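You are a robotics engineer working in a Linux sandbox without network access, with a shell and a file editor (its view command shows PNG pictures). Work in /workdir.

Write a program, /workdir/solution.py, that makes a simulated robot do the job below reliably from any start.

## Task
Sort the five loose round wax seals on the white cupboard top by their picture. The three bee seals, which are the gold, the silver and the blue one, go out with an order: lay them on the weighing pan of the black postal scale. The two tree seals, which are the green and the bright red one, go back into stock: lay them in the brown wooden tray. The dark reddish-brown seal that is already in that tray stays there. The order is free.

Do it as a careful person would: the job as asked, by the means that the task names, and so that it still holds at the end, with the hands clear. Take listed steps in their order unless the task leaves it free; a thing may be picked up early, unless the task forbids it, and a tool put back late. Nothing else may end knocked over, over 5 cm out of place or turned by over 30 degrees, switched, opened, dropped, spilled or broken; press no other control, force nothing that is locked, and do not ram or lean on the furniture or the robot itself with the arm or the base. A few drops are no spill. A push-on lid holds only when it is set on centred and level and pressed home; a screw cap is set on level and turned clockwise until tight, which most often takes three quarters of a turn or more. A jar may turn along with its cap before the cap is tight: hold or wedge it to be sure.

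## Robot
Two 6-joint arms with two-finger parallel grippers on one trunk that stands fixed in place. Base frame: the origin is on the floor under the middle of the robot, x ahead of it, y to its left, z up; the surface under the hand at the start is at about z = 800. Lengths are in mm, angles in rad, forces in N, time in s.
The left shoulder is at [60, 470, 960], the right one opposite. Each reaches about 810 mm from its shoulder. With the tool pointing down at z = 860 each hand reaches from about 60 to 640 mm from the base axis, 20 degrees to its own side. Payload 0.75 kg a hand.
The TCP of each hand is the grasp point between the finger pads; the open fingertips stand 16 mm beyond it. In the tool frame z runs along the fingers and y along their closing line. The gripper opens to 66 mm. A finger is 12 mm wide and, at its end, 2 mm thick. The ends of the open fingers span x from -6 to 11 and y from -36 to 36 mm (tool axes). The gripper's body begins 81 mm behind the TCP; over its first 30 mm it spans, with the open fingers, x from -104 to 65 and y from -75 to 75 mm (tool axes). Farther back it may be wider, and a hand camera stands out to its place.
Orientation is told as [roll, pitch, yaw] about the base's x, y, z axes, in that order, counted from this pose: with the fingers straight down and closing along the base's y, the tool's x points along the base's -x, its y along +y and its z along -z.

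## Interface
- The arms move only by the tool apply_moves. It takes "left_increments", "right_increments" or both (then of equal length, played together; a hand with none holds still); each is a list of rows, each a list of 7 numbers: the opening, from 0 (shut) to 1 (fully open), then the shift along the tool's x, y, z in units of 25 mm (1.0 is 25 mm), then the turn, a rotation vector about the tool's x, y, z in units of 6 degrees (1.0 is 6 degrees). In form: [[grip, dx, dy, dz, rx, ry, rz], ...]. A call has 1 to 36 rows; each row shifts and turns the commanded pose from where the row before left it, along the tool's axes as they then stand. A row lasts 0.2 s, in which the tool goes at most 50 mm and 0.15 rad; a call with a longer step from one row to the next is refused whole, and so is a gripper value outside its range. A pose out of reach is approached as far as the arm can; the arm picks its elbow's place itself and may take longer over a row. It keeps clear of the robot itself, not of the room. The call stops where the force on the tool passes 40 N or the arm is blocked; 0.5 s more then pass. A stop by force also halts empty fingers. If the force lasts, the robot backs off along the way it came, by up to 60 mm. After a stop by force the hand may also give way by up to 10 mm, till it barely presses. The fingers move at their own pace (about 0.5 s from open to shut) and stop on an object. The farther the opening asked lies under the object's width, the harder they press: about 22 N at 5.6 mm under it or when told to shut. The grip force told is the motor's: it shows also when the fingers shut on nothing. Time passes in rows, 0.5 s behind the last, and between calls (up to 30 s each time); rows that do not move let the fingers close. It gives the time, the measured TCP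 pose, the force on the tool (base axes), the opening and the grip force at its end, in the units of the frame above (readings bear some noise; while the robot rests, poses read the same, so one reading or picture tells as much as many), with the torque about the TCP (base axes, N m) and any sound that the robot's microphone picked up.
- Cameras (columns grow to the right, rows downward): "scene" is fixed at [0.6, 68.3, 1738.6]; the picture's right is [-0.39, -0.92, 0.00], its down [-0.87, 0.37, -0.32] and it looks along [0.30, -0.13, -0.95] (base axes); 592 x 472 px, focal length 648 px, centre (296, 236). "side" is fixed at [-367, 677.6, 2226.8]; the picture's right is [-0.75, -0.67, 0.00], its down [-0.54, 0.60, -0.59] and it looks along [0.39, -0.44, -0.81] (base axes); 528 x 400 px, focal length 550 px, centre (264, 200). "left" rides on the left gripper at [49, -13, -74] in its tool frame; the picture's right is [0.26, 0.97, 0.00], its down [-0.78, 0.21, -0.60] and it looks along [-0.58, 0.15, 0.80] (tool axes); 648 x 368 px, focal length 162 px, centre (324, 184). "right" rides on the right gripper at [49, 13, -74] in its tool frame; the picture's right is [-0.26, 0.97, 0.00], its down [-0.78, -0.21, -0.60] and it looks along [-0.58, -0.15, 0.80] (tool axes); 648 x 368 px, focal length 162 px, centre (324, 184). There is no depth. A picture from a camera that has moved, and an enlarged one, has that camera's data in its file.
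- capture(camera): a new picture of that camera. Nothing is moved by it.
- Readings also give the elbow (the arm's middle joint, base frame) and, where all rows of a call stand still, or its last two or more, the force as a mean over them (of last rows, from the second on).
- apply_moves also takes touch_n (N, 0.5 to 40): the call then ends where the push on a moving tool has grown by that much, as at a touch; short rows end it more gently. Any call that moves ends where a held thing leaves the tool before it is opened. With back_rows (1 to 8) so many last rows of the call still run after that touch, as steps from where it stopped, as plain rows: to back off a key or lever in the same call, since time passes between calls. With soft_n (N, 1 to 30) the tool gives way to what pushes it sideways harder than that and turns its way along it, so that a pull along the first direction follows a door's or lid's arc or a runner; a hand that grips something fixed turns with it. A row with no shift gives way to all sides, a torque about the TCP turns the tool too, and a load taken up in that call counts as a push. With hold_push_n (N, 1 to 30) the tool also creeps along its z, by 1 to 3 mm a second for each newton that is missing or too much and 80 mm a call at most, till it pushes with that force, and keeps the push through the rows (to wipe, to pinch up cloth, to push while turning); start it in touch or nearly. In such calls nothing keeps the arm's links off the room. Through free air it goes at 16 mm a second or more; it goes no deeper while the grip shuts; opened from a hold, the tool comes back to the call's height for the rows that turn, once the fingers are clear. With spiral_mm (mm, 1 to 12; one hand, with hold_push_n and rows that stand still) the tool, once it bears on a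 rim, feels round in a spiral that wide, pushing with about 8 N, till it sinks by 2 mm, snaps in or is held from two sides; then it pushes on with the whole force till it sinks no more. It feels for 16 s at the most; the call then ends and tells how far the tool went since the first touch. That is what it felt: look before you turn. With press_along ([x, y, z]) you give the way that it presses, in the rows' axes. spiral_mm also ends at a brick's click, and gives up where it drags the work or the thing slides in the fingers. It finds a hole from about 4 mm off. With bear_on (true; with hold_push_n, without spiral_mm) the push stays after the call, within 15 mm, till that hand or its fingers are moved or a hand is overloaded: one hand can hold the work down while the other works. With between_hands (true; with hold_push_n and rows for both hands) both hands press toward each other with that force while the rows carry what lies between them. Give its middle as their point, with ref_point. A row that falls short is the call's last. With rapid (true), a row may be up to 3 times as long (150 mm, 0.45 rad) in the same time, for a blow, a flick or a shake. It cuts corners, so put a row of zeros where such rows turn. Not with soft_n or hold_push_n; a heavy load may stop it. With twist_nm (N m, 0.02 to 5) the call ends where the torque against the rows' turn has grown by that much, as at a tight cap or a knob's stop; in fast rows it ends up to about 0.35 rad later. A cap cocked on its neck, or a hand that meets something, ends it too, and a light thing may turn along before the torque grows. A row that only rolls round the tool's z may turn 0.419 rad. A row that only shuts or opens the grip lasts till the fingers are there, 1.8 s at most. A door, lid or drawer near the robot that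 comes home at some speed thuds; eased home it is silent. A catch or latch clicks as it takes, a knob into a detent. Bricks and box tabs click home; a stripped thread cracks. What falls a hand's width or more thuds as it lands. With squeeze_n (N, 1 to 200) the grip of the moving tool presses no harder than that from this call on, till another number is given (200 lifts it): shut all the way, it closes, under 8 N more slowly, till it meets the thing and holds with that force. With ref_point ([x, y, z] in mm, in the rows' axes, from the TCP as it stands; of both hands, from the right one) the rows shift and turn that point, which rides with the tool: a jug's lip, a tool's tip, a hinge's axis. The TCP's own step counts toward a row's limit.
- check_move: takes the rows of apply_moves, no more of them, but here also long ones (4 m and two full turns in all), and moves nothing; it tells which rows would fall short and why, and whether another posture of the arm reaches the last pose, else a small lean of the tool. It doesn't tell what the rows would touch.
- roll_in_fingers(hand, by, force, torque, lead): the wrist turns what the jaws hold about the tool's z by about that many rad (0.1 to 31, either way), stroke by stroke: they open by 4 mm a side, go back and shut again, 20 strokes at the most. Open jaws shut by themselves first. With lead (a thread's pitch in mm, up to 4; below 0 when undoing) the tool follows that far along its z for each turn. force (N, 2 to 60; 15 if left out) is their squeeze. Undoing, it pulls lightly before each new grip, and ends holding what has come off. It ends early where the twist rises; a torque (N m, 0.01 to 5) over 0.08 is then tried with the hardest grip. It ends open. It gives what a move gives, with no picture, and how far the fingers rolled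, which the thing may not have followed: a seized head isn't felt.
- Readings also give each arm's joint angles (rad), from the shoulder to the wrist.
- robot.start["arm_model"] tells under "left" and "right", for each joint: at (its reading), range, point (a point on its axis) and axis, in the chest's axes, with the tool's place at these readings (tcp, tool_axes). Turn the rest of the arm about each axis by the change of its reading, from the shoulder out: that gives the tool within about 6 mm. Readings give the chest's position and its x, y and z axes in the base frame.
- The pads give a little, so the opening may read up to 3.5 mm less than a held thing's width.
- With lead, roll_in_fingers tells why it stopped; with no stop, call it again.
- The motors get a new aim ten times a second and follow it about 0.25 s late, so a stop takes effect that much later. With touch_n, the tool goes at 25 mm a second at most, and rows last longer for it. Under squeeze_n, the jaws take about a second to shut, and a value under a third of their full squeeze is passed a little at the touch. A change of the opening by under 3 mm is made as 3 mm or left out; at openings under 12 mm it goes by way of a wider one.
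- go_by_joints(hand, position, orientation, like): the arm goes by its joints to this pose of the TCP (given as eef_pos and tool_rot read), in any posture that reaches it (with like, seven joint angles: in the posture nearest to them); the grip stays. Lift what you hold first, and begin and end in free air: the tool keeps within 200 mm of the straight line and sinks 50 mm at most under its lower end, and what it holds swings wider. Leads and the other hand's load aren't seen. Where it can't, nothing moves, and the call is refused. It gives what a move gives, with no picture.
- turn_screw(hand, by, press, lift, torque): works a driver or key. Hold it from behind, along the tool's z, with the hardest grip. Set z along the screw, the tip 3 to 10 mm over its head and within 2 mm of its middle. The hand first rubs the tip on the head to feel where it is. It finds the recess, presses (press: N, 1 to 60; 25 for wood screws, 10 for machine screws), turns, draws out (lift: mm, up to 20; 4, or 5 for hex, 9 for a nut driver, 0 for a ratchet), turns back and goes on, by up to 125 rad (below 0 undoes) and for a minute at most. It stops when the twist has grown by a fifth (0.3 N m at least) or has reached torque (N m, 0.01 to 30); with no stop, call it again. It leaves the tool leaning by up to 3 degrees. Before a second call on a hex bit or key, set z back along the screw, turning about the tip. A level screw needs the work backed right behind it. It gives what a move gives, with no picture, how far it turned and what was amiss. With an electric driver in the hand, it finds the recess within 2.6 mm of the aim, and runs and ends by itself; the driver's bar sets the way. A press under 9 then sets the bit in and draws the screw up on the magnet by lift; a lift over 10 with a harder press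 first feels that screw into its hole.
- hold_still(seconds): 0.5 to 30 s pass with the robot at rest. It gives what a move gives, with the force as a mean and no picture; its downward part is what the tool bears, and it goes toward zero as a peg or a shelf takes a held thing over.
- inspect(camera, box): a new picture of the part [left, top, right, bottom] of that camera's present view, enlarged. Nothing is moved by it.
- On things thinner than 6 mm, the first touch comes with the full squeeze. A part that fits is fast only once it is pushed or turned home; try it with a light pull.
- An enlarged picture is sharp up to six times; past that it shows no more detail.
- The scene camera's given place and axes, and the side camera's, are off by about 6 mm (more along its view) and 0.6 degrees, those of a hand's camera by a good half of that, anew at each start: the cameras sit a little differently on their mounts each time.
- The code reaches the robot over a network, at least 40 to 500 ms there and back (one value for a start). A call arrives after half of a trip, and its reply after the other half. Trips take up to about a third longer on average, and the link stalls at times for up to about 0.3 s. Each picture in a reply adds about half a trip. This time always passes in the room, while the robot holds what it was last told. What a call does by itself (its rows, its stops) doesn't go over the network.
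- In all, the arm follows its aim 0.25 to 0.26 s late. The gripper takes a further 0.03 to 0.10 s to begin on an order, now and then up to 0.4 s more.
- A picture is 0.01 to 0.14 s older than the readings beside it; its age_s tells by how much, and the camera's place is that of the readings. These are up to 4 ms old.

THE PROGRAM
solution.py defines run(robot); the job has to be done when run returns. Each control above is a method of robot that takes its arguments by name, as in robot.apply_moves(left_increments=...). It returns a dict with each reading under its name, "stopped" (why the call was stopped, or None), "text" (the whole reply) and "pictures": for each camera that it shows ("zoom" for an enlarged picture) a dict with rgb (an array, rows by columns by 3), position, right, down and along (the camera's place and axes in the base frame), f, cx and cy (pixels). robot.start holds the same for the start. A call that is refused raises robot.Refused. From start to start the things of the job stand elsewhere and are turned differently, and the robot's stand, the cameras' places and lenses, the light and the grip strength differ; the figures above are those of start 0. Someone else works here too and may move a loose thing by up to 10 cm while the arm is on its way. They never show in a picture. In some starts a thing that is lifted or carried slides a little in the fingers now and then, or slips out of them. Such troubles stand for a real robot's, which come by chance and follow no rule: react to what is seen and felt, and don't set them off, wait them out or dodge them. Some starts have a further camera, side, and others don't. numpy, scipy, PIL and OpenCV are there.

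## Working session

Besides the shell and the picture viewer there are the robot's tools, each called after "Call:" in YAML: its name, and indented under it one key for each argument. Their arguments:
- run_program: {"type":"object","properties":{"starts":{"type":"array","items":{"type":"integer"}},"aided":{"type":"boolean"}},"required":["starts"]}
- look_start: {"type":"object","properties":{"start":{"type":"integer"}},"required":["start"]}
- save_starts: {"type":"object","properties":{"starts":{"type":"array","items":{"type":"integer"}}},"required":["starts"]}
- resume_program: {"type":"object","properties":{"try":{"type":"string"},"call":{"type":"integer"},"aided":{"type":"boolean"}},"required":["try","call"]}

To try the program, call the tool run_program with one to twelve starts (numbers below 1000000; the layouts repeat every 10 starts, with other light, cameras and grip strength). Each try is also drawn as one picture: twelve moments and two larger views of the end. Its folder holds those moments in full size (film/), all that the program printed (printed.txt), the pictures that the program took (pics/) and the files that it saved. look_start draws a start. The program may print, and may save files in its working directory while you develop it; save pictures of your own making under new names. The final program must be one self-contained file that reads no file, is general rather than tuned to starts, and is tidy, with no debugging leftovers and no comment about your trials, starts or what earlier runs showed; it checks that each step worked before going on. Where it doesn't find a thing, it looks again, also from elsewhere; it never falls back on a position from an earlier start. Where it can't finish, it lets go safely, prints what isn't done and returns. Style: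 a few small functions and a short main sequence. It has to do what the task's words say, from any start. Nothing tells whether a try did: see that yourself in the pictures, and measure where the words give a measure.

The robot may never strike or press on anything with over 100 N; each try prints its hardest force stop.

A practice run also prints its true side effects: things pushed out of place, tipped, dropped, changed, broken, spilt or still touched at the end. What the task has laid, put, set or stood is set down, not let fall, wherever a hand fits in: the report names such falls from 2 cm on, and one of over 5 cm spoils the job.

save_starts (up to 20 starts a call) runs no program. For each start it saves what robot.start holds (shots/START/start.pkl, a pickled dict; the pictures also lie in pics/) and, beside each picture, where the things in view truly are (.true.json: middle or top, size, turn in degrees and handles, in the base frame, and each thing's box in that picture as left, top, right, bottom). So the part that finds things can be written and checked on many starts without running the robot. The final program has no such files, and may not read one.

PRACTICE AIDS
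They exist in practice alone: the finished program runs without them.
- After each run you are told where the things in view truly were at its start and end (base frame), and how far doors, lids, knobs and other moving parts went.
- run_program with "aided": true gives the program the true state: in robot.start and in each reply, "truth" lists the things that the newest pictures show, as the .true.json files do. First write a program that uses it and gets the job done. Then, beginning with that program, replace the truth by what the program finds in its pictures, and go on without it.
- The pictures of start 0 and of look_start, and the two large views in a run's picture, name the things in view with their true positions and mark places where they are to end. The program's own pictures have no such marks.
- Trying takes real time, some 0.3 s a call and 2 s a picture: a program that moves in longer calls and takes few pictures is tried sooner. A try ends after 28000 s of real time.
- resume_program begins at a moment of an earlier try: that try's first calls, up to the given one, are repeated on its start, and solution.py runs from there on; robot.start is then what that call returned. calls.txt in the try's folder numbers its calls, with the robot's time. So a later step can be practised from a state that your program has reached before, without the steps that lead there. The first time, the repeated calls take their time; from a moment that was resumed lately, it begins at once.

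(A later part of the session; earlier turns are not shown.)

Call:
run_program:
  starts: [110,111,112,113,114,115,116,117,118,119]
  aided: false

```text
start 110: the program ran to its end; ended at 259 s after 184 calls; force stops 0; side effects: none; picture: runs/022_start110/film.png
truly, at the start (base frame, mm): bee wax seal middle [314.0, 47.0, 802.0], turned -59.0 degrees; postal scale pan top [378.0, 170.0, 818.0], turned -90.0 degrees; bee wax seal middle [320.0, 0.0, 802.0], turned -1.0 degrees; bee wax seal middle [423.0, 23.0, 802.0], turned -167.0 degrees; tree wax seal middle [269.0, -72.0, 802.0], turned 14.0 degrees; wax seal tray top [359.0, -225.0, 803.0], turned 175.0 degrees; tree wax seal middle [378.0, -68.0, 802.0], turned 130.0 degrees; postal scale tare button middle [274.0, 115.0, 819.0], slid to -0.0 (shut 0.0, open 2.0); postal scale middle [360.0, 170.0, 809.0], turned -90.0 degrees; wax seal tray middle [359.0, -225.0, 809.0], turned 175.0 degrees; tree wax seal middle [348.0, -253.0, 805.0], turned 15.0 degrees; mug middle [515.0, -5.0, 847.0], turned 180.0 degrees; paste brush middle [510.0, -230.0, 806.0], turned -90.0 degrees; wax pellet middle [379.0, 351.0, 805.0], turned -39.0 degrees; dye dish middle [595.0, 120.0, 815.0], turned -90.0 degrees; wax pellet middle [401.0, 354.0, 805.0], turned 29.0 degrees
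truly, at the end (base frame, mm): bee wax seal middle [382.0, 213.0, 820.0], turned -59.0 degrees; postal scale pan top [378.0, 170.0, 818.0], turned -90.0 degrees; bee wax seal middle [383.0, 131.0, 820.0], turned -2.0 degrees; bee wax seal middle [336.0, 161.0, 820.0], turned -164.0 degrees; tree wax seal middle [317.0, -211.0, 805.0], turned -20.0 degrees; wax seal tray top [358.0, -224.0, 803.0], turned 175.0 degrees; tree wax seal middle [394.0, -218.0, 805.0], turned 127.0 degrees; bee seal die middle [300.0, 460.0, 844.0], turned -90.0 degrees; sponge middle [340.0, -400.0, 816.0]; wax pellet middle [384.0, 407.0, 805.0], turned -90.0 degrees; stone tile middle [310.0, 570.0, 804.0], turned -90.0 degrees; wax pellet middle [383.0, 392.0, 805.0], turned -73.0 degrees; wax pellet middle [397.0, 404.0, 805.0], turned -22.0 degrees; wax pellet middle [381.0, 373.0, 805.0], turned -56.0 degrees; wax pellet middle [397.0, 389.0, 805.0], turned -5.0 degrees; wax warmer switch middle [439.0, 510.0, 822.0], turned to 8.0 degrees (shut 8.0, open -8.0)
truly, parts that move: postal scale tare button slides from 0 (shut) to 2 (open) mm: -0 at the start, -0 to -0 on the way, -0 at the end; wax warmer switch turns from 8 (shut) to -8 (open) degrees: 8 at the start, 8 to 8 on the way, 8 at the end; right supply cupboard door turns from 0 (shut) to 108 (open) degrees: 0 at the start, 0 to 0 on the way, 0 at the end
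All five seals are sorted.

start 111: the program ran to its end; ended at 278 s after 199 calls; force stops 0; side effects: none; picture: runs/022_start111/film.png
truly, at the start (base frame, mm): bee wax seal middle [319.0, 83.0, 802.0], turned -43.0 degrees; postal scale pan top [428.0, 220.0, 818.0], turned -90.0 degrees; bee wax seal middle [314.0, 33.0, 802.0], turned 3.0 degrees; bee wax seal middle [392.0, 90.0, 802.0], turned -144.0 degrees; tree wax seal middle [375.0, -17.0, 802.0], turned 132.0 degrees; wax seal tray top [431.0, -205.0, 803.0], turned 8.0 degrees; tree wax seal middle [466.0, -18.0, 802.0], turned -26.0 degrees; postal scale tare button middle [324.0, 165.0, 819.0], slid to -0.0 (shut 0.0, open 2.0); postal scale middle [410.0, 220.0, 809.0], turned -90.0 degrees; tree wax seal middle [435.0, -176.0, 805.0], turned -152.0 degrees; wax seal tray middle [431.0, -205.0, 809.0], turned 8.0 degrees; wax pellet middle [429.0, 401.0, 805.0], turned -39.0 degrees; wax pellet middle [451.0, 404.0, 805.0], turned 29.0 degrees; wax pellet middle [469.0, 406.0, 805.0], turned 97.0 degrees; wax pellet middle [449.0, 424.0, 805.0], turned 12.0 degrees; wax pellet middle [471.0, 422.0, 805.0], turned 80.0 degrees
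truly, at the end (base frame, mm): bee wax seal middle [387.0, 180.0, 820.0], turned -44.0 degrees; postal scale pan top [428.0, 220.0, 818.0], turned -90.0 degrees; bee wax seal middle [384.0, 263.0, 820.0], turned 12.0 degrees; bee wax seal middle [429.0, 235.0, 820.0], turned -146.0 degrees; tree wax seal middle [466.0, -224.0, 805.0], turned 167.0 degrees; wax seal tray top [431.0, -206.0, 803.0], turned 9.0 degrees; tree wax seal middle [393.0, -207.0, 805.0], turned -50.0 degrees; bee seal die middle [350.0, 510.0, 844.0], turned -90.0 degrees; sponge middle [390.0, -350.0, 816.0]; wax pellet middle [431.0, 423.0, 805.0], turned -56.0 degrees; wax pellet middle [429.0, 401.0, 805.0], turned -39.0 degrees; wax pellet tray middle [450.0, 430.0, 806.0], turned -90.0 degrees; stone tile middle [360.0, 620.0, 804.0], turned -90.0 degrees; wax pellet middle [451.0, 404.0, 805.0], turned 29.0 degrees; wax warmer switch middle [489.0, 560.0, 822.0], turned to 8.0 degrees (shut 8.0, open -8.0); postal scale middle [410.0, 220.0, 809.0], turned -90.0 degrees
truly, parts that move: postal scale tare button slides from 0 (shut) to 2 (open) mm: -0 at the start, -0 to -0 on the way, -0 at the end; spray bottle trigger turns from 0 (shut) to 20 (open) degrees: -0 at the start, -0 to -0 on the way, -0 at the end; right supply cupboard door turns from 0 (shut) to 108 (open) degrees: 0 at the start, 0 to 0 on the way, 0 at the end; wax warmer switch turns from 8 (shut) to -8 (open) degrees: 8 at the start, 8 to 8 on the way, 8 at the end
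All five seals are sorted.

start 112: the program ran to its end; ended at 268 s after 183 calls; force stops 0; side effects: none; picture: runs/022_start112/film.png
truly, at the start (base frame, mm): bee wax seal middle [329.0, 99.0, 802.0], turned 27.0 degrees; postal scale pan top [378.0, 220.0, 818.0], turned -90.0 degrees; bee wax seal middle [270.0, 50.0, 802.0], turned 92.0 degrees; bee wax seal middle [364.0, 17.0, 802.0], turned -164.0 degrees; tree wax seal middle [312.0, -52.0, 802.0], turned -176.0 degrees; wax seal tray top [394.0, -177.0, 803.0], turned 105.0 degrees; tree wax seal middle [389.0, -26.0, 802.0], turned -15.0 degrees; tree wax seal middle [364.0, -176.0, 805.0], turned -55.0 degrees; wax seal tray middle [394.0, -177.0, 809.0], turned 105.0 degrees; postal scale middle [360.0, 220.0, 809.0], turned -90.0 degrees; postal scale tare button middle [274.0, 165.0, 819.0], slid to -0.0 (shut 0.0, open 2.0); paste brush middle [510.0, -180.0, 806.0], turned -90.0 degrees; sponge middle [340.0, -350.0, 816.0]; wax pellet middle [379.0, 401.0, 805.0], turned -39.0 degrees; mug middle [515.0, 45.0, 847.0], turned 180.0 degrees; wax pellet middle [399.0, 424.0, 805.0], turned 12.0 degrees
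truly, at the end (base frame, mm): bee wax seal middle [340.0, 265.0, 820.0], turned 25.0 degrees; postal scale pan top [378.0, 220.0, 818.0], turned -90.0 degrees; bee wax seal middle [383.0, 188.0, 820.0], turned 88.0 degrees; bee wax seal middle [343.0, 216.0, 820.0], turned -166.0 degrees; tree wax seal middle [399.0, -214.0, 805.0], turned -156.0 degrees; wax seal tray top [394.0, -178.0, 803.0], turned 105.0 degrees; tree wax seal middle [410.0, -147.0, 805.0], turned -33.0 degrees; bee seal die middle [300.0, 510.0, 844.0], turned -90.0 degrees; sponge middle [340.0, -350.0, 816.0]; wax pellet middle [384.0, 457.0, 805.0], turned -90.0 degrees; wax pellet middle [383.0, 442.0, 805.0], turned -73.0 degrees; wax pellet middle [381.0, 423.0, 805.0], turned -56.0 degrees; wax pellet middle [397.0, 454.0, 805.0], turned -22.0 degrees; wax pellet middle [379.0, 401.0, 805.0], turned -39.0 degrees; wax pellet middle [397.0, 439.0, 805.0], turned -5.0 degrees; wax pellet middle [399.0, 424.0, 805.0], turned 12.0 degrees
truly, parts that move: postal scale tare button slides from 0 (shut) to 2 (open) mm: -0 at the start, -0 to -0 on the way, -0 at the end; wax warmer switch turns from 8 (shut) to -8 (open) degrees: 8 at the start, 8 to 8 on the way, 8 at the end; spray bottle trigger turns from 0 (shut) to 20 (open) degrees: -0 at the start, -0 to -0 on the way, -0 at the end; right supply cupboard door turns from 0 (shut) to 108 (open) degrees: 0 at the start, 0 to 0 on the way, 0 at the end
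All five seals are sorted.

start 113: the program ran to its end; ended at 300 s after 197 calls; force stops 0; side effects: none; picture: runs/022_start113/film.png
truly, at the start (base frame, mm): bee wax seal middle [301.0, 71.0, 802.0], turned 70.0 degrees; postal scale pan top [378.0, 220.0, 818.0], turned -90.0 degrees; bee wax seal middle [286.0, 19.0, 802.0], turned 108.0 degrees; bee wax seal middle [360.0, 35.0, 802.0], turned -66.0 degrees; tree wax seal middle [270.0, -154.0, 802.0], turned 8.0 degrees; wax seal tray top [393.0, -205.0, 803.0], turned -91.0 degrees; tree wax seal middle [328.0, -18.0, 802.0], turned 21.0 degrees; postal scale tare button middle [274.0, 165.0, 819.0], slid to -0.0 (shut 0.0, open 2.0); wax seal tray middle [393.0, -205.0, 809.0], turned -91.0 degrees; tree wax seal middle [421.0, -214.0, 805.0], turned 109.0 degrees; postal scale middle [360.0, 220.0, 809.0], turned -90.0 degrees; sponge middle [340.0, -350.0, 816.0]; paste brush middle [510.0, -180.0, 806.0], turned -90.0 degrees; spray bottle trigger middle [580.0, -319.0, 980.0], turned to -0.0 degrees (shut 0.0, open 20.0); mug middle [515.0, 45.0, 847.0], turned 180.0 degrees; spray bottle middle [580.0, -350.0, 912.0], turned -90.0 degrees
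truly, at the end (base frame, mm): bee wax seal middle [381.0, 179.0, 820.0], turned 71.0 degrees; postal scale pan top [378.0, 220.0, 818.0], turned -90.0 degrees; bee wax seal middle [383.0, 264.0, 820.0], turned 108.0 degrees; bee wax seal middle [338.0, 228.0, 820.0], turned -67.0 degrees; tree wax seal middle [373.0, -182.0, 805.0], turned 9.0 degrees; wax seal tray top [388.0, -207.0, 803.0], turned -90.0 degrees; tree wax seal middle [395.0, -244.0, 805.0], turned 23.0 degrees; bee seal die middle [300.0, 510.0, 844.0], turned -90.0 degrees; sponge middle [340.0, -350.0, 816.0]; wax pellet middle [384.0, 457.0, 805.0], turned -90.0 degrees; wax pellet middle [383.0, 442.0, 805.0], turned -73.0 degrees; wax pellet middle [381.0, 423.0, 805.0], turned -56.0 degrees; wax pellet middle [379.0, 401.0, 805.0], turned -39.0 degrees; wax pellet middle [397.0, 454.0, 805.0], turned -22.0 degrees; wax pellet middle [397.0, 439.0, 805.0], turned -5.0 degrees; wax pellet middle [399.0, 424.0, 805.0], turned 12.0 degrees
truly, parts that move: postal scale tare button slides from 0 (shut) to 2 (open) mm: -0 at the start, -0 to -0 on the way, -0 at the end; spray bottle trigger turns from 0 (shut) to 20 (open) degrees: -0 at the start, -0 to -0 on the way, -0 at the end; right supply cupboard door turns from 0 (shut) to 108 (open) degrees: 0 at the start, 0 to 0 on the way, 0 at the end
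All five seals are sorted.

start 114: the program ran to its end; ended at 297 s after 214 calls; force stops 0; side effects: none; picture: runs/022_start114/film.png
truly, at the start (base frame, mm): bee wax seal middle [266.0, 100.0, 802.0], turned 58.0 degrees; postal scale pan top [378.0, 220.0, 818.0], turned -90.0 degrees; bee wax seal middle [311.0, 31.0, 802.0], turned 70.0 degrees; bee wax seal middle [350.0, 48.0, 802.0], turned -2.0 degrees; tree wax seal middle [286.0, -11.0, 802.0], turned 70.0 degrees; wax seal tray top [389.0, -170.0, 803.0], turned -176.0 degrees; tree wax seal middle [373.0, -57.0, 802.0], turned -9.0 degrees; wax seal tray middle [389.0, -170.0, 809.0], turned -176.0 degrees; tree wax seal middle [383.0, -199.0, 805.0], turned 24.0 degrees; postal scale middle [360.0, 220.0, 809.0], turned -90.0 degrees; postal scale tare button middle [274.0, 165.0, 819.0], slid to -0.0 (shut 0.0, open 2.0); paste brush middle [510.0, -180.0, 806.0], turned -90.0 degrees; wax pellet middle [379.0, 401.0, 805.0], turned -39.0 degrees; mug middle [515.0, 45.0, 847.0], turned 180.0 degrees; wax pellet middle [401.0, 404.0, 805.0], turned 29.0 degrees; wax pellet middle [419.0, 406.0, 805.0], turned 97.0 degrees
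truly, at the end (base frame, mm): bee wax seal middle [383.0, 233.0, 820.0], turned 58.0 degrees; postal scale pan top [378.0, 220.0, 818.0], turned -90.0 degrees; bee wax seal middle [339.0, 182.0, 820.0], turned 68.0 degrees; bee wax seal middle [340.0, 264.0, 820.0], turned 3.0 degrees; tree wax seal middle [354.0, -139.0, 805.0], turned 97.0 degrees; wax seal tray top [384.0, -169.0, 803.0], turned -176.0 degrees; tree wax seal middle [413.0, -154.0, 805.0], turned -7.0 degrees; wax pellet middle [384.0, 457.0, 805.0], turned -90.0 degrees; wax pellet middle [383.0, 442.0, 805.0], turned -73.0 degrees; sponge middle [340.0, -350.0, 816.0]; wax pellet middle [381.0, 423.0, 805.0], turned -56.0 degrees; wax pellet middle [379.0, 401.0, 805.0], turned -39.0 degrees; wax pellet middle [397.0, 454.0, 805.0], turned -22.0 degrees; wax pellet middle [397.0, 439.0, 805.0], turned -5.0 degrees; wax pellet middle [399.0, 424.0, 805.0], turned 12.0 degrees; wax pellet tray middle [400.0, 430.0, 806.0], turned -90.0 degrees
truly, parts that move: postal scale tare button slides from 0 (shut) to 2 (open) mm: -0 at the start, -0 to -0 on the way, -0 at the end; spray bottle trigger turns from 0 (shut) to 20 (open) degrees: -0 at the start, -0 to -0 on the way, -0 at the end; right supply cupboard door turns from 0 (shut) to 108 (open) degrees: 0 at the start, 0 to 0 on the way, -0 at the end
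The gold seal needs another try: it does not lie flat between the fingers.
All five seals are sorted.

start 115: the program ran to its end; ended at 281 s after 200 calls; force stops 0; side effects: none; picture: runs/022_start115/film.png
truly, at the start (base frame, mm): bee wax seal middle [346.0, 47.0, 802.0], turned -43.0 degrees; postal scale pan top [428.0, 220.0, 818.0], turned -90.0 degrees; bee wax seal middle [376.0, -4.0, 802.0], turned -31.0 degrees; bee wax seal middle [414.0, 44.0, 802.0], turned 8.0 degrees; tree wax seal middle [318.0, -72.0, 802.0], turned -145.0 degrees; wax seal tray top [408.0, -225.0, 803.0], turned 0.0 degrees; tree wax seal middle [436.0, -54.0, 802.0], turned -83.0 degrees; postal scale tare button middle [324.0, 165.0, 819.0], slid to -0.0 (shut 0.0, open 2.0); tree wax seal middle [416.0, -196.0, 805.0], turned -160.0 degrees; wax seal tray middle [408.0, -225.0, 809.0], turned 0.0 degrees; postal scale middle [410.0, 220.0, 809.0], turned -90.0 degrees; sponge middle [390.0, -350.0, 816.0]; paste brush middle [560.0, -180.0, 806.0], turned -90.0 degrees; mug middle [565.0, 45.0, 847.0], turned 180.0 degrees; spray bottle trigger middle [630.0, -319.0, 980.0], turned to -0.0 degrees (shut 0.0, open 20.0); right supply cupboard door middle [287.0, -148.0, 640.0], turned to 0.0 degrees (shut 0.0, open 108.0)
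truly, at the end (base frame, mm): bee wax seal middle [387.0, 178.0, 820.0], turned -45.0 degrees; postal scale pan top [428.0, 220.0, 818.0], turned -90.0 degrees; bee wax seal middle [430.0, 261.0, 820.0], turned -33.0 degrees; bee wax seal middle [431.0, 203.0, 820.0], turned -23.0 degrees; tree wax seal middle [445.0, -250.0, 805.0], turned -86.0 degrees; wax seal tray top [407.0, -229.0, 803.0], turned 0.0 degrees; tree wax seal middle [385.0, -239.0, 805.0], turned -79.0 degrees; bee seal die middle [350.0, 510.0, 844.0], turned -90.0 degrees; sponge middle [390.0, -350.0, 816.0]; wax pellet tray middle [450.0, 430.0, 806.0], turned -90.0 degrees; stone tile middle [360.0, 620.0, 804.0], turned -90.0 degrees; wax warmer switch middle [489.0, 560.0, 822.0], turned to 8.0 degrees (shut 8.0, open -8.0); wax seal tray middle [407.0, -229.0, 809.0], turned 0.0 degrees; postal scale middle [410.0, 220.0, 809.0], turned -90.0 degrees; melting spoon middle [550.0, 619.0, 852.0], turned -90.0 degrees; postal scale tare button middle [324.0, 165.0, 819.0], slid to -0.0 (shut 0.0, open 2.0)
truly, parts that move: postal scale tare button slides from 0 (shut) to 2 (open) mm: -0 at the start, -0 to -0 on the way, -0 at the end; spray bottle trigger turns from 0 (shut) to 20 (open) degrees: -0 at the start, -0 to -0 on the way, -0 at the end; right supply cupboard door turns from 0 (shut) to 108 (open) degrees: 0 at the start, 0 to 0 on the way, 0 at the end; wax warmer switch turns from 8 (shut) to -8 (open) degrees: 8 at the start, 8 to 8 on the way, 8 at the end
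All five seals are sorted.

start 116: the program ran to its end; ended at 289 s after 185 calls; force stops 0; side effects: none; picture: runs/022_start116/film.png
truly, at the start (base frame, mm): bee wax seal middle [285.0, 96.0, 802.0], turned -127.0 degrees; postal scale pan top [378.0, 220.0, 818.0], turned -90.0 degrees; bee wax seal middle [268.0, 48.0, 802.0], turned 1.0 degrees; bee wax seal middle [358.0, 78.0, 802.0], turned 34.0 degrees; tree wax seal middle [295.0, -28.0, 802.0], turned -14.0 degrees; wax seal tray top [344.0, -206.0, 803.0], turned -94.0 degrees; tree wax seal middle [340.0, -49.0, 802.0], turned -41.0 degrees; postal scale tare button middle [274.0, 165.0, 819.0], slid to -0.0 (shut 0.0, open 2.0); postal scale middle [360.0, 220.0, 809.0], turned -90.0 degrees; wax seal tray middle [344.0, -206.0, 809.0], turned -94.0 degrees; tree wax seal middle [372.0, -217.0, 805.0], turned 106.0 degrees; mug middle [515.0, 45.0, 847.0], turned 180.0 degrees; sponge middle [340.0, -350.0, 816.0]; paste brush middle [510.0, -180.0, 806.0], turned -90.0 degrees; wax pellet middle [379.0, 401.0, 805.0], turned -39.0 degrees; wax pellet middle [401.0, 404.0, 805.0], turned 29.0 degrees
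truly, at the end (base frame, mm): bee wax seal middle [337.0, 182.0, 820.0], turned -130.0 degrees; postal scale pan top [378.0, 220.0, 818.0], turned -90.0 degrees; bee wax seal middle [339.0, 261.0, 820.0], turned 4.0 degrees; bee wax seal middle [381.0, 237.0, 820.0], turned 43.0 degrees; tree wax seal middle [361.0, -160.0, 805.0], turned -1.0 degrees; wax seal tray top [340.0, -206.0, 803.0], turned -94.0 degrees; tree wax seal middle [325.0, -237.0, 805.0], turned -41.0 degrees; bee seal die middle [300.0, 510.0, 844.0], turned -90.0 degrees; sponge middle [340.0, -350.0, 816.0]; wax pellet middle [384.0, 457.0, 805.0], turned -90.0 degrees; wax pellet middle [383.0, 442.0, 805.0], turned -73.0 degrees; wax pellet middle [381.0, 423.0, 805.0], turned -56.0 degrees; wax pellet middle [397.0, 454.0, 805.0], turned -22.0 degrees; wax pellet middle [379.0, 401.0, 805.0], turned -39.0 degrees; wax pellet middle [397.0, 439.0, 805.0], turned -5.0 degrees; wax pellet middle [399.0, 424.0, 805.0], turned 12.0 degrees
truly, parts that move: postal scale tare button slides from 0 (shut) to 2 (open) mm: -0 at the start, -0 to -0 on the way, -0 at the end; right supply cupboard door turns from 0 (shut) to 108 (open) degrees: 0 at the start, 0 to 0 on the way, 0 at the end; spray bottle trigger turns from 0 (shut) to 20 (open) degrees: -0 at the start, -0 to -0 on the way, -0 at the end
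All five seals are sorted.

start 117: the program ran to its end; ended at 253 s after 192 calls; force stops 0; side effects: none; picture: runs/022_start117/film.png
truly, at the start (base frame, mm): bee wax seal middle [332.0, 82.0, 802.0], turned 21.0 degrees; postal scale pan top [428.0, 220.0, 818.0], turned -90.0 degrees; bee wax seal middle [371.0, 12.0, 802.0], turned -48.0 degrees; bee wax seal middle [448.0, 69.0, 802.0], turned 16.0 degrees; tree wax seal middle [314.0, -37.0, 802.0], turned 84.0 degrees; wax seal tray top [432.0, -187.0, 803.0], turned 72.0 degrees; tree wax seal middle [392.0, -50.0, 802.0], turned 169.0 degrees; postal scale middle [410.0, 220.0, 809.0], turned -90.0 degrees; postal scale tare button middle [324.0, 165.0, 819.0], slid to -0.0 (shut 0.0, open 2.0); tree wax seal middle [407.0, -170.0, 805.0], turned -88.0 degrees; wax seal tray middle [432.0, -187.0, 809.0], turned 72.0 degrees; mug middle [565.0, 45.0, 847.0], turned 180.0 degrees; wax pellet middle [451.0, 404.0, 805.0], turned 29.0 degrees; wax pellet middle [469.0, 406.0, 805.0], turned 97.0 degrees; wax pellet tray middle [450.0, 430.0, 806.0], turned -90.0 degrees; dye dish middle [645.0, 170.0, 815.0], turned -90.0 degrees
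truly, at the end (base frame, mm): bee wax seal middle [429.0, 178.0, 820.0], turned 21.0 degrees; postal scale pan top [428.0, 220.0, 818.0], turned -90.0 degrees; bee wax seal middle [431.0, 260.0, 820.0], turned -51.0 degrees; bee wax seal middle [389.0, 206.0, 820.0], turned 23.0 degrees; tree wax seal middle [457.0, -154.0, 805.0], turned 134.0 degrees; wax seal tray top [430.0, -190.0, 803.0], turned 72.0 degrees; tree wax seal middle [429.0, -238.0, 805.0], turned 170.0 degrees; bee seal die middle [350.0, 510.0, 844.0], turned -90.0 degrees; sponge middle [390.0, -350.0, 816.0]; wax pellet middle [429.0, 401.0, 805.0], turned -39.0 degrees; wax pellet tray middle [450.0, 430.0, 806.0], turned -90.0 degrees; stone tile middle [360.0, 620.0, 804.0], turned -90.0 degrees; wax pellet middle [451.0, 404.0, 805.0], turned 29.0 degrees; wax pellet middle [471.0, 422.0, 805.0], turned 80.0 degrees; wax pellet middle [469.0, 406.0, 805.0], turned 97.0 degrees; wax warmer switch middle [489.0, 560.0, 822.0], turned to 8.0 degrees (shut 8.0, open -8.0)
truly, parts that move: postal scale tare button slides from 0 (shut) to 2 (open) mm: -0 at the start, -0 to -0 on the way, -0 at the end; wax warmer switch turns from 8 (shut) to -8 (open) degrees: 8 at the start, 8 to 8 on the way, 8 at the end; spray bottle trigger turns from 0 (shut) to 20 (open) degrees: -0 at the start, -0 to -0 on the way, -0 at the end; right supply cupboard door turns from 0 (shut) to 108 (open) degrees: 0 at the start, 0 to 0 on the way, 0 at the end
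All five seals are sorted.

start 118: the program ran to its end; ended at 282 s after 208 calls; force stops 0; side effects: none; picture: runs/022_start118/film.png
truly, at the start (base frame, mm): bee wax seal middle [315.0, 128.0, 802.0], turned 98.0 degrees; postal scale pan top [378.0, 270.0, 818.0], turned -90.0 degrees; bee wax seal middle [315.0, 63.0, 802.0], turned 8.0 degrees; bee wax seal middle [366.0, 93.0, 802.0], turned 156.0 degrees; tree wax seal middle [271.0, -22.0, 802.0], turned -86.0 degrees; wax seal tray top [363.0, -173.0, 803.0], turned 6.0 degrees; tree wax seal middle [342.0, -5.0, 802.0], turned -165.0 degrees; tree wax seal middle [368.0, -144.0, 805.0], turned -154.0 degrees; postal scale middle [360.0, 270.0, 809.0], turned -90.0 degrees; wax seal tray middle [363.0, -173.0, 809.0], turned 6.0 degrees; postal scale tare button middle [274.0, 215.0, 819.0], slid to -0.0 (shut 0.0, open 2.0); paste brush middle [510.0, -130.0, 806.0], turned -90.0 degrees; mug middle [515.0, 95.0, 847.0], turned 180.0 degrees; spray bottle trigger middle [580.0, -269.0, 980.0], turned to -0.0 degrees (shut 0.0, open 20.0); sponge middle [340.0, -300.0, 816.0]; wax pellet tray middle [400.0, 480.0, 806.0], turned -90.0 degrees
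truly, at the end (base frame, mm): bee wax seal middle [381.0, 227.0, 820.0], turned 99.0 degrees; postal scale pan top [378.0, 270.0, 818.0], turned -90.0 degrees; bee wax seal middle [381.0, 309.0, 820.0], turned 9.0 degrees; bee wax seal middle [339.0, 257.0, 820.0], turned 166.0 degrees; tree wax seal middle [392.0, -197.0, 805.0], turned -27.0 degrees; wax seal tray top [361.0, -173.0, 803.0], turned 6.0 degrees; tree wax seal middle [332.0, -177.0, 805.0], turned -163.0 degrees; bee seal die middle [300.0, 560.0, 844.0], turned -90.0 degrees; wax pellet middle [379.0, 451.0, 805.0], turned -39.0 degrees; wax pellet middle [382.0, 473.0, 805.0], turned -56.0 degrees; wax pellet middle [383.0, 492.0, 805.0], turned -73.0 degrees; wax pellet middle [384.0, 507.0, 805.0], turned -90.0 degrees; wax pellet middle [399.0, 474.0, 805.0], turned 12.0 degrees; wax pellet middle [401.0, 454.0, 805.0], turned 29.0 degrees; wax pellet middle [397.0, 489.0, 805.0], turned -5.0 degrees; wax pellet middle [397.0, 504.0, 805.0], turned -22.0 degrees
truly, parts that move: postal scale tare button slides from 0 (shut) to 2 (open) mm: -0 at the start, -0 to -0 on the way, -0 at the end; spray bottle trigger turns from 0 (shut) to 20 (open) degrees: -0 at the start, -0 to -0 on the way, -0 at the end; wax warmer switch turns from 8 (shut) to -8 (open) degrees: 8 at the start, 8 to 8 on the way, 8 at the end; right supply cupboard door turns from 0 (shut) to 108 (open) degrees: 0 at the start, 0 to 0 on the way, 0 at the end
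The blue seal needs another try: it is not where it was.
All five seals are sorted.

start 119: the program ran to its end; ended at 289 s after 192 calls; force stops 0; side effects: none; picture: runs/022_start119/film.png
truly, at the start (base frame, mm): bee wax seal middle [336.0, 82.0, 802.0], turned 3.0 degrees; postal scale pan top [428.0, 220.0, 818.0], turned -90.0 degrees; bee wax seal middle [353.0, -2.0, 802.0], turned 129.0 degrees; bee wax seal middle [407.0, 28.0, 802.0], turned -130.0 degrees; tree wax seal middle [318.0, -97.0, 802.0], turned -15.0 degrees; wax seal tray top [441.0, -171.0, 803.0], turned 0.0 degrees; tree wax seal middle [453.0, -38.0, 802.0], turned -46.0 degrees; tree wax seal middle [450.0, -142.0, 805.0], turned -160.0 degrees; postal scale tare button middle [324.0, 165.0, 819.0], slid to -0.0 (shut 0.0, open 2.0); wax seal tray middle [441.0, -171.0, 809.0], turned 0.0 degrees; postal scale middle [410.0, 220.0, 809.0], turned -90.0 degrees; sponge middle [390.0, -350.0, 816.0]; paste brush middle [560.0, -180.0, 806.0], turned -90.0 degrees; mug middle [565.0, 45.0, 847.0], turned 180.0 degrees; spray bottle trigger middle [630.0, -319.0, 980.0], turned to -0.0 degrees (shut 0.0, open 20.0); wax pellet middle [429.0, 401.0, 805.0], turned -39.0 degrees
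truly, at the end (base frame, mm): bee wax seal middle [387.0, 180.0, 820.0], turned 0.0 degrees; postal scale pan top [428.0, 220.0, 818.0], turned -90.0 degrees; bee wax seal middle [429.0, 264.0, 820.0], turned 126.0 degrees; bee wax seal middle [389.0, 229.0, 820.0], turned -173.0 degrees; tree wax seal middle [384.0, -153.0, 805.0], turned -46.0 degrees; wax seal tray top [437.0, -174.0, 803.0], turned 0.0 degrees; tree wax seal middle [421.0, -189.0, 805.0], turned -25.0 degrees; bee seal die middle [350.0, 510.0, 844.0], turned -90.0 degrees; sponge middle [390.0, -350.0, 816.0]; wax pellet middle [434.0, 457.0, 805.0], turned -90.0 degrees; wax pellet middle [433.0, 442.0, 805.0], turned -73.0 degrees; wax pellet middle [431.0, 423.0, 805.0], turned -56.0 degrees; wax pellet middle [429.0, 401.0, 805.0], turned -39.0 degrees; wax pellet middle [447.0, 454.0, 805.0], turned -22.0 degrees; wax pellet middle [447.0, 439.0, 805.0], turned -5.0 degrees; wax pellet middle [449.0, 424.0, 805.0], turned 12.0 degrees
truly, parts that move: postal scale tare button slides from 0 (shut) to 2 (open) mm: -0 at the start, -0 to -0 on the way, -0 at the end; spray bottle trigger turns from 0 (shut) to 20 (open) degrees: -0 at the start, -0 to -0 on the way, -0 at the end; right supply cupboard door turns from 0 (shut) to 108 (open) degrees: 0 at the start, 0 to 0 on the way, 0 at the end
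All five seals are sorted.
```

View /workdir/runs/022_start114/film.png

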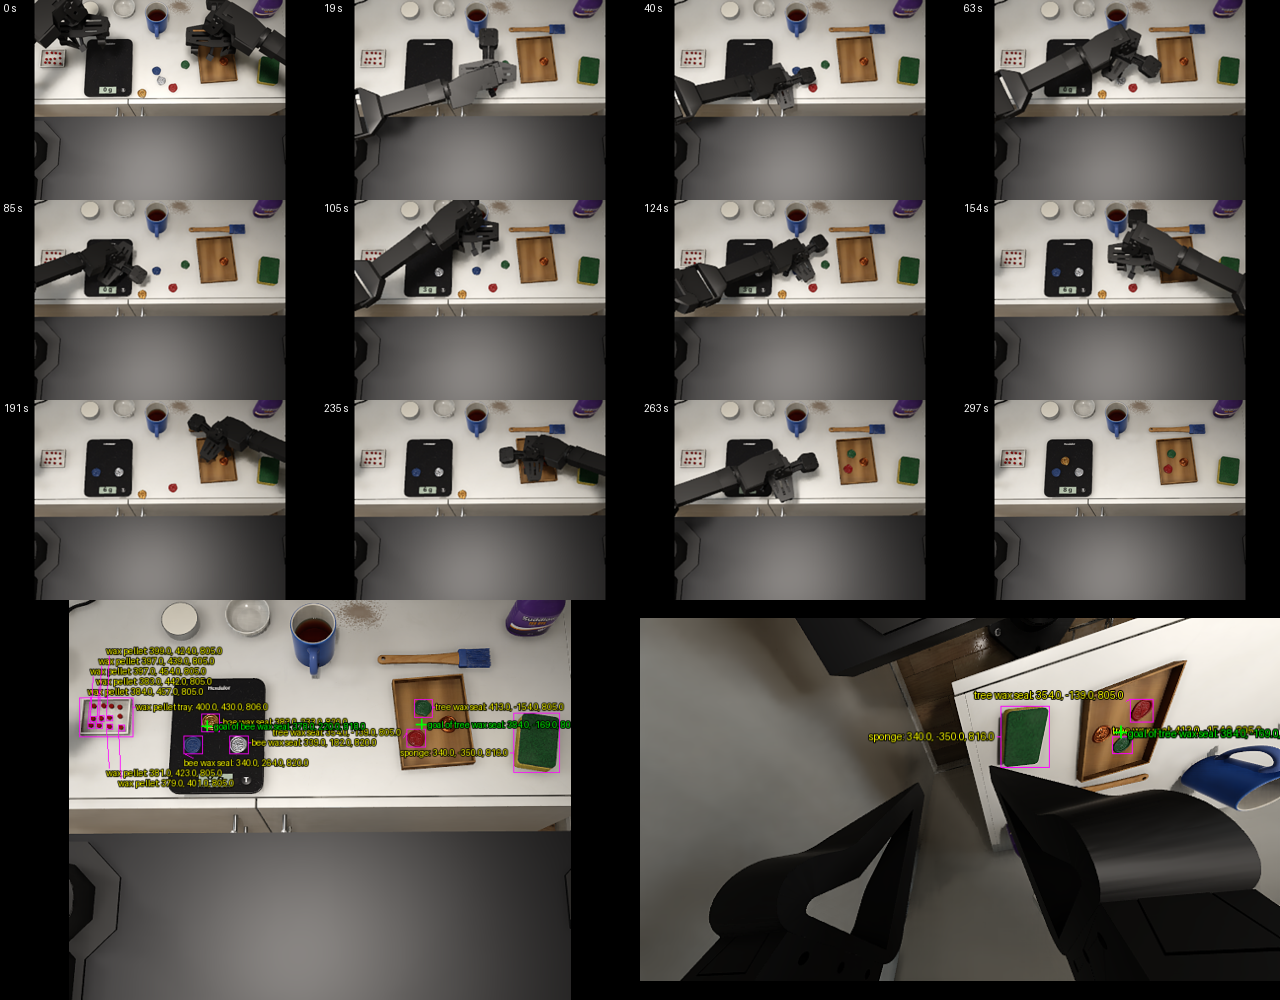

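```bash
cd /workdir; cp solution.py dev/final_v1.py; ls runs/022_start114 runs/022_start114/film; ls runs/022_start114/pics | tail -5
```

```text
runs/022_start114:
calls.txt
film
film.png
pics
printed.txt
solution.py

runs/022_start114/film:
00_0s.png
01_19s.png
02_40s.png
03_63s.png
04_85s.png
05_105s.png
06_124s.png
07_154s.png
08_191s.png
09_235s.png
10_263s.png
11_297s.png
245_zoom.png
246_zoom.json
246_zoom.png
247_zoom.json
247_zoom.png
```

```bash
cd /workdir; cat > dev/ends.py <<'EOF'
import sys,glob,cv2,numpy as np
rows=[]
for d in sorted(glob.glob(f'/workdir/runs/{sys.argv[1]}_start*')):
    z=sorted(glob.glob(d+'/pics/*_zoom.png'))[-3:]
    ims=[cv2.imread(p) for p in (z[2],z[0])]
    im=np.hstack([cv2.resize(i,(230,260),interpolation=cv2.INTER_AREA) for i in ims])
    cv2.putText(im,d.split('_')[-1],(4,16),0,0.55,(255,0,255),2); rows.append(im)
while len(rows)%3: rows.append(np.zeros_like(rows[0]))
cv2.imwrite('/tmp/a.png',np.vstack([np.hstack(rows[i:i+3]) for i in range(0,len(rows),3)]))
EOF
python dev/ends.py 022
```

```text
(no output)
```

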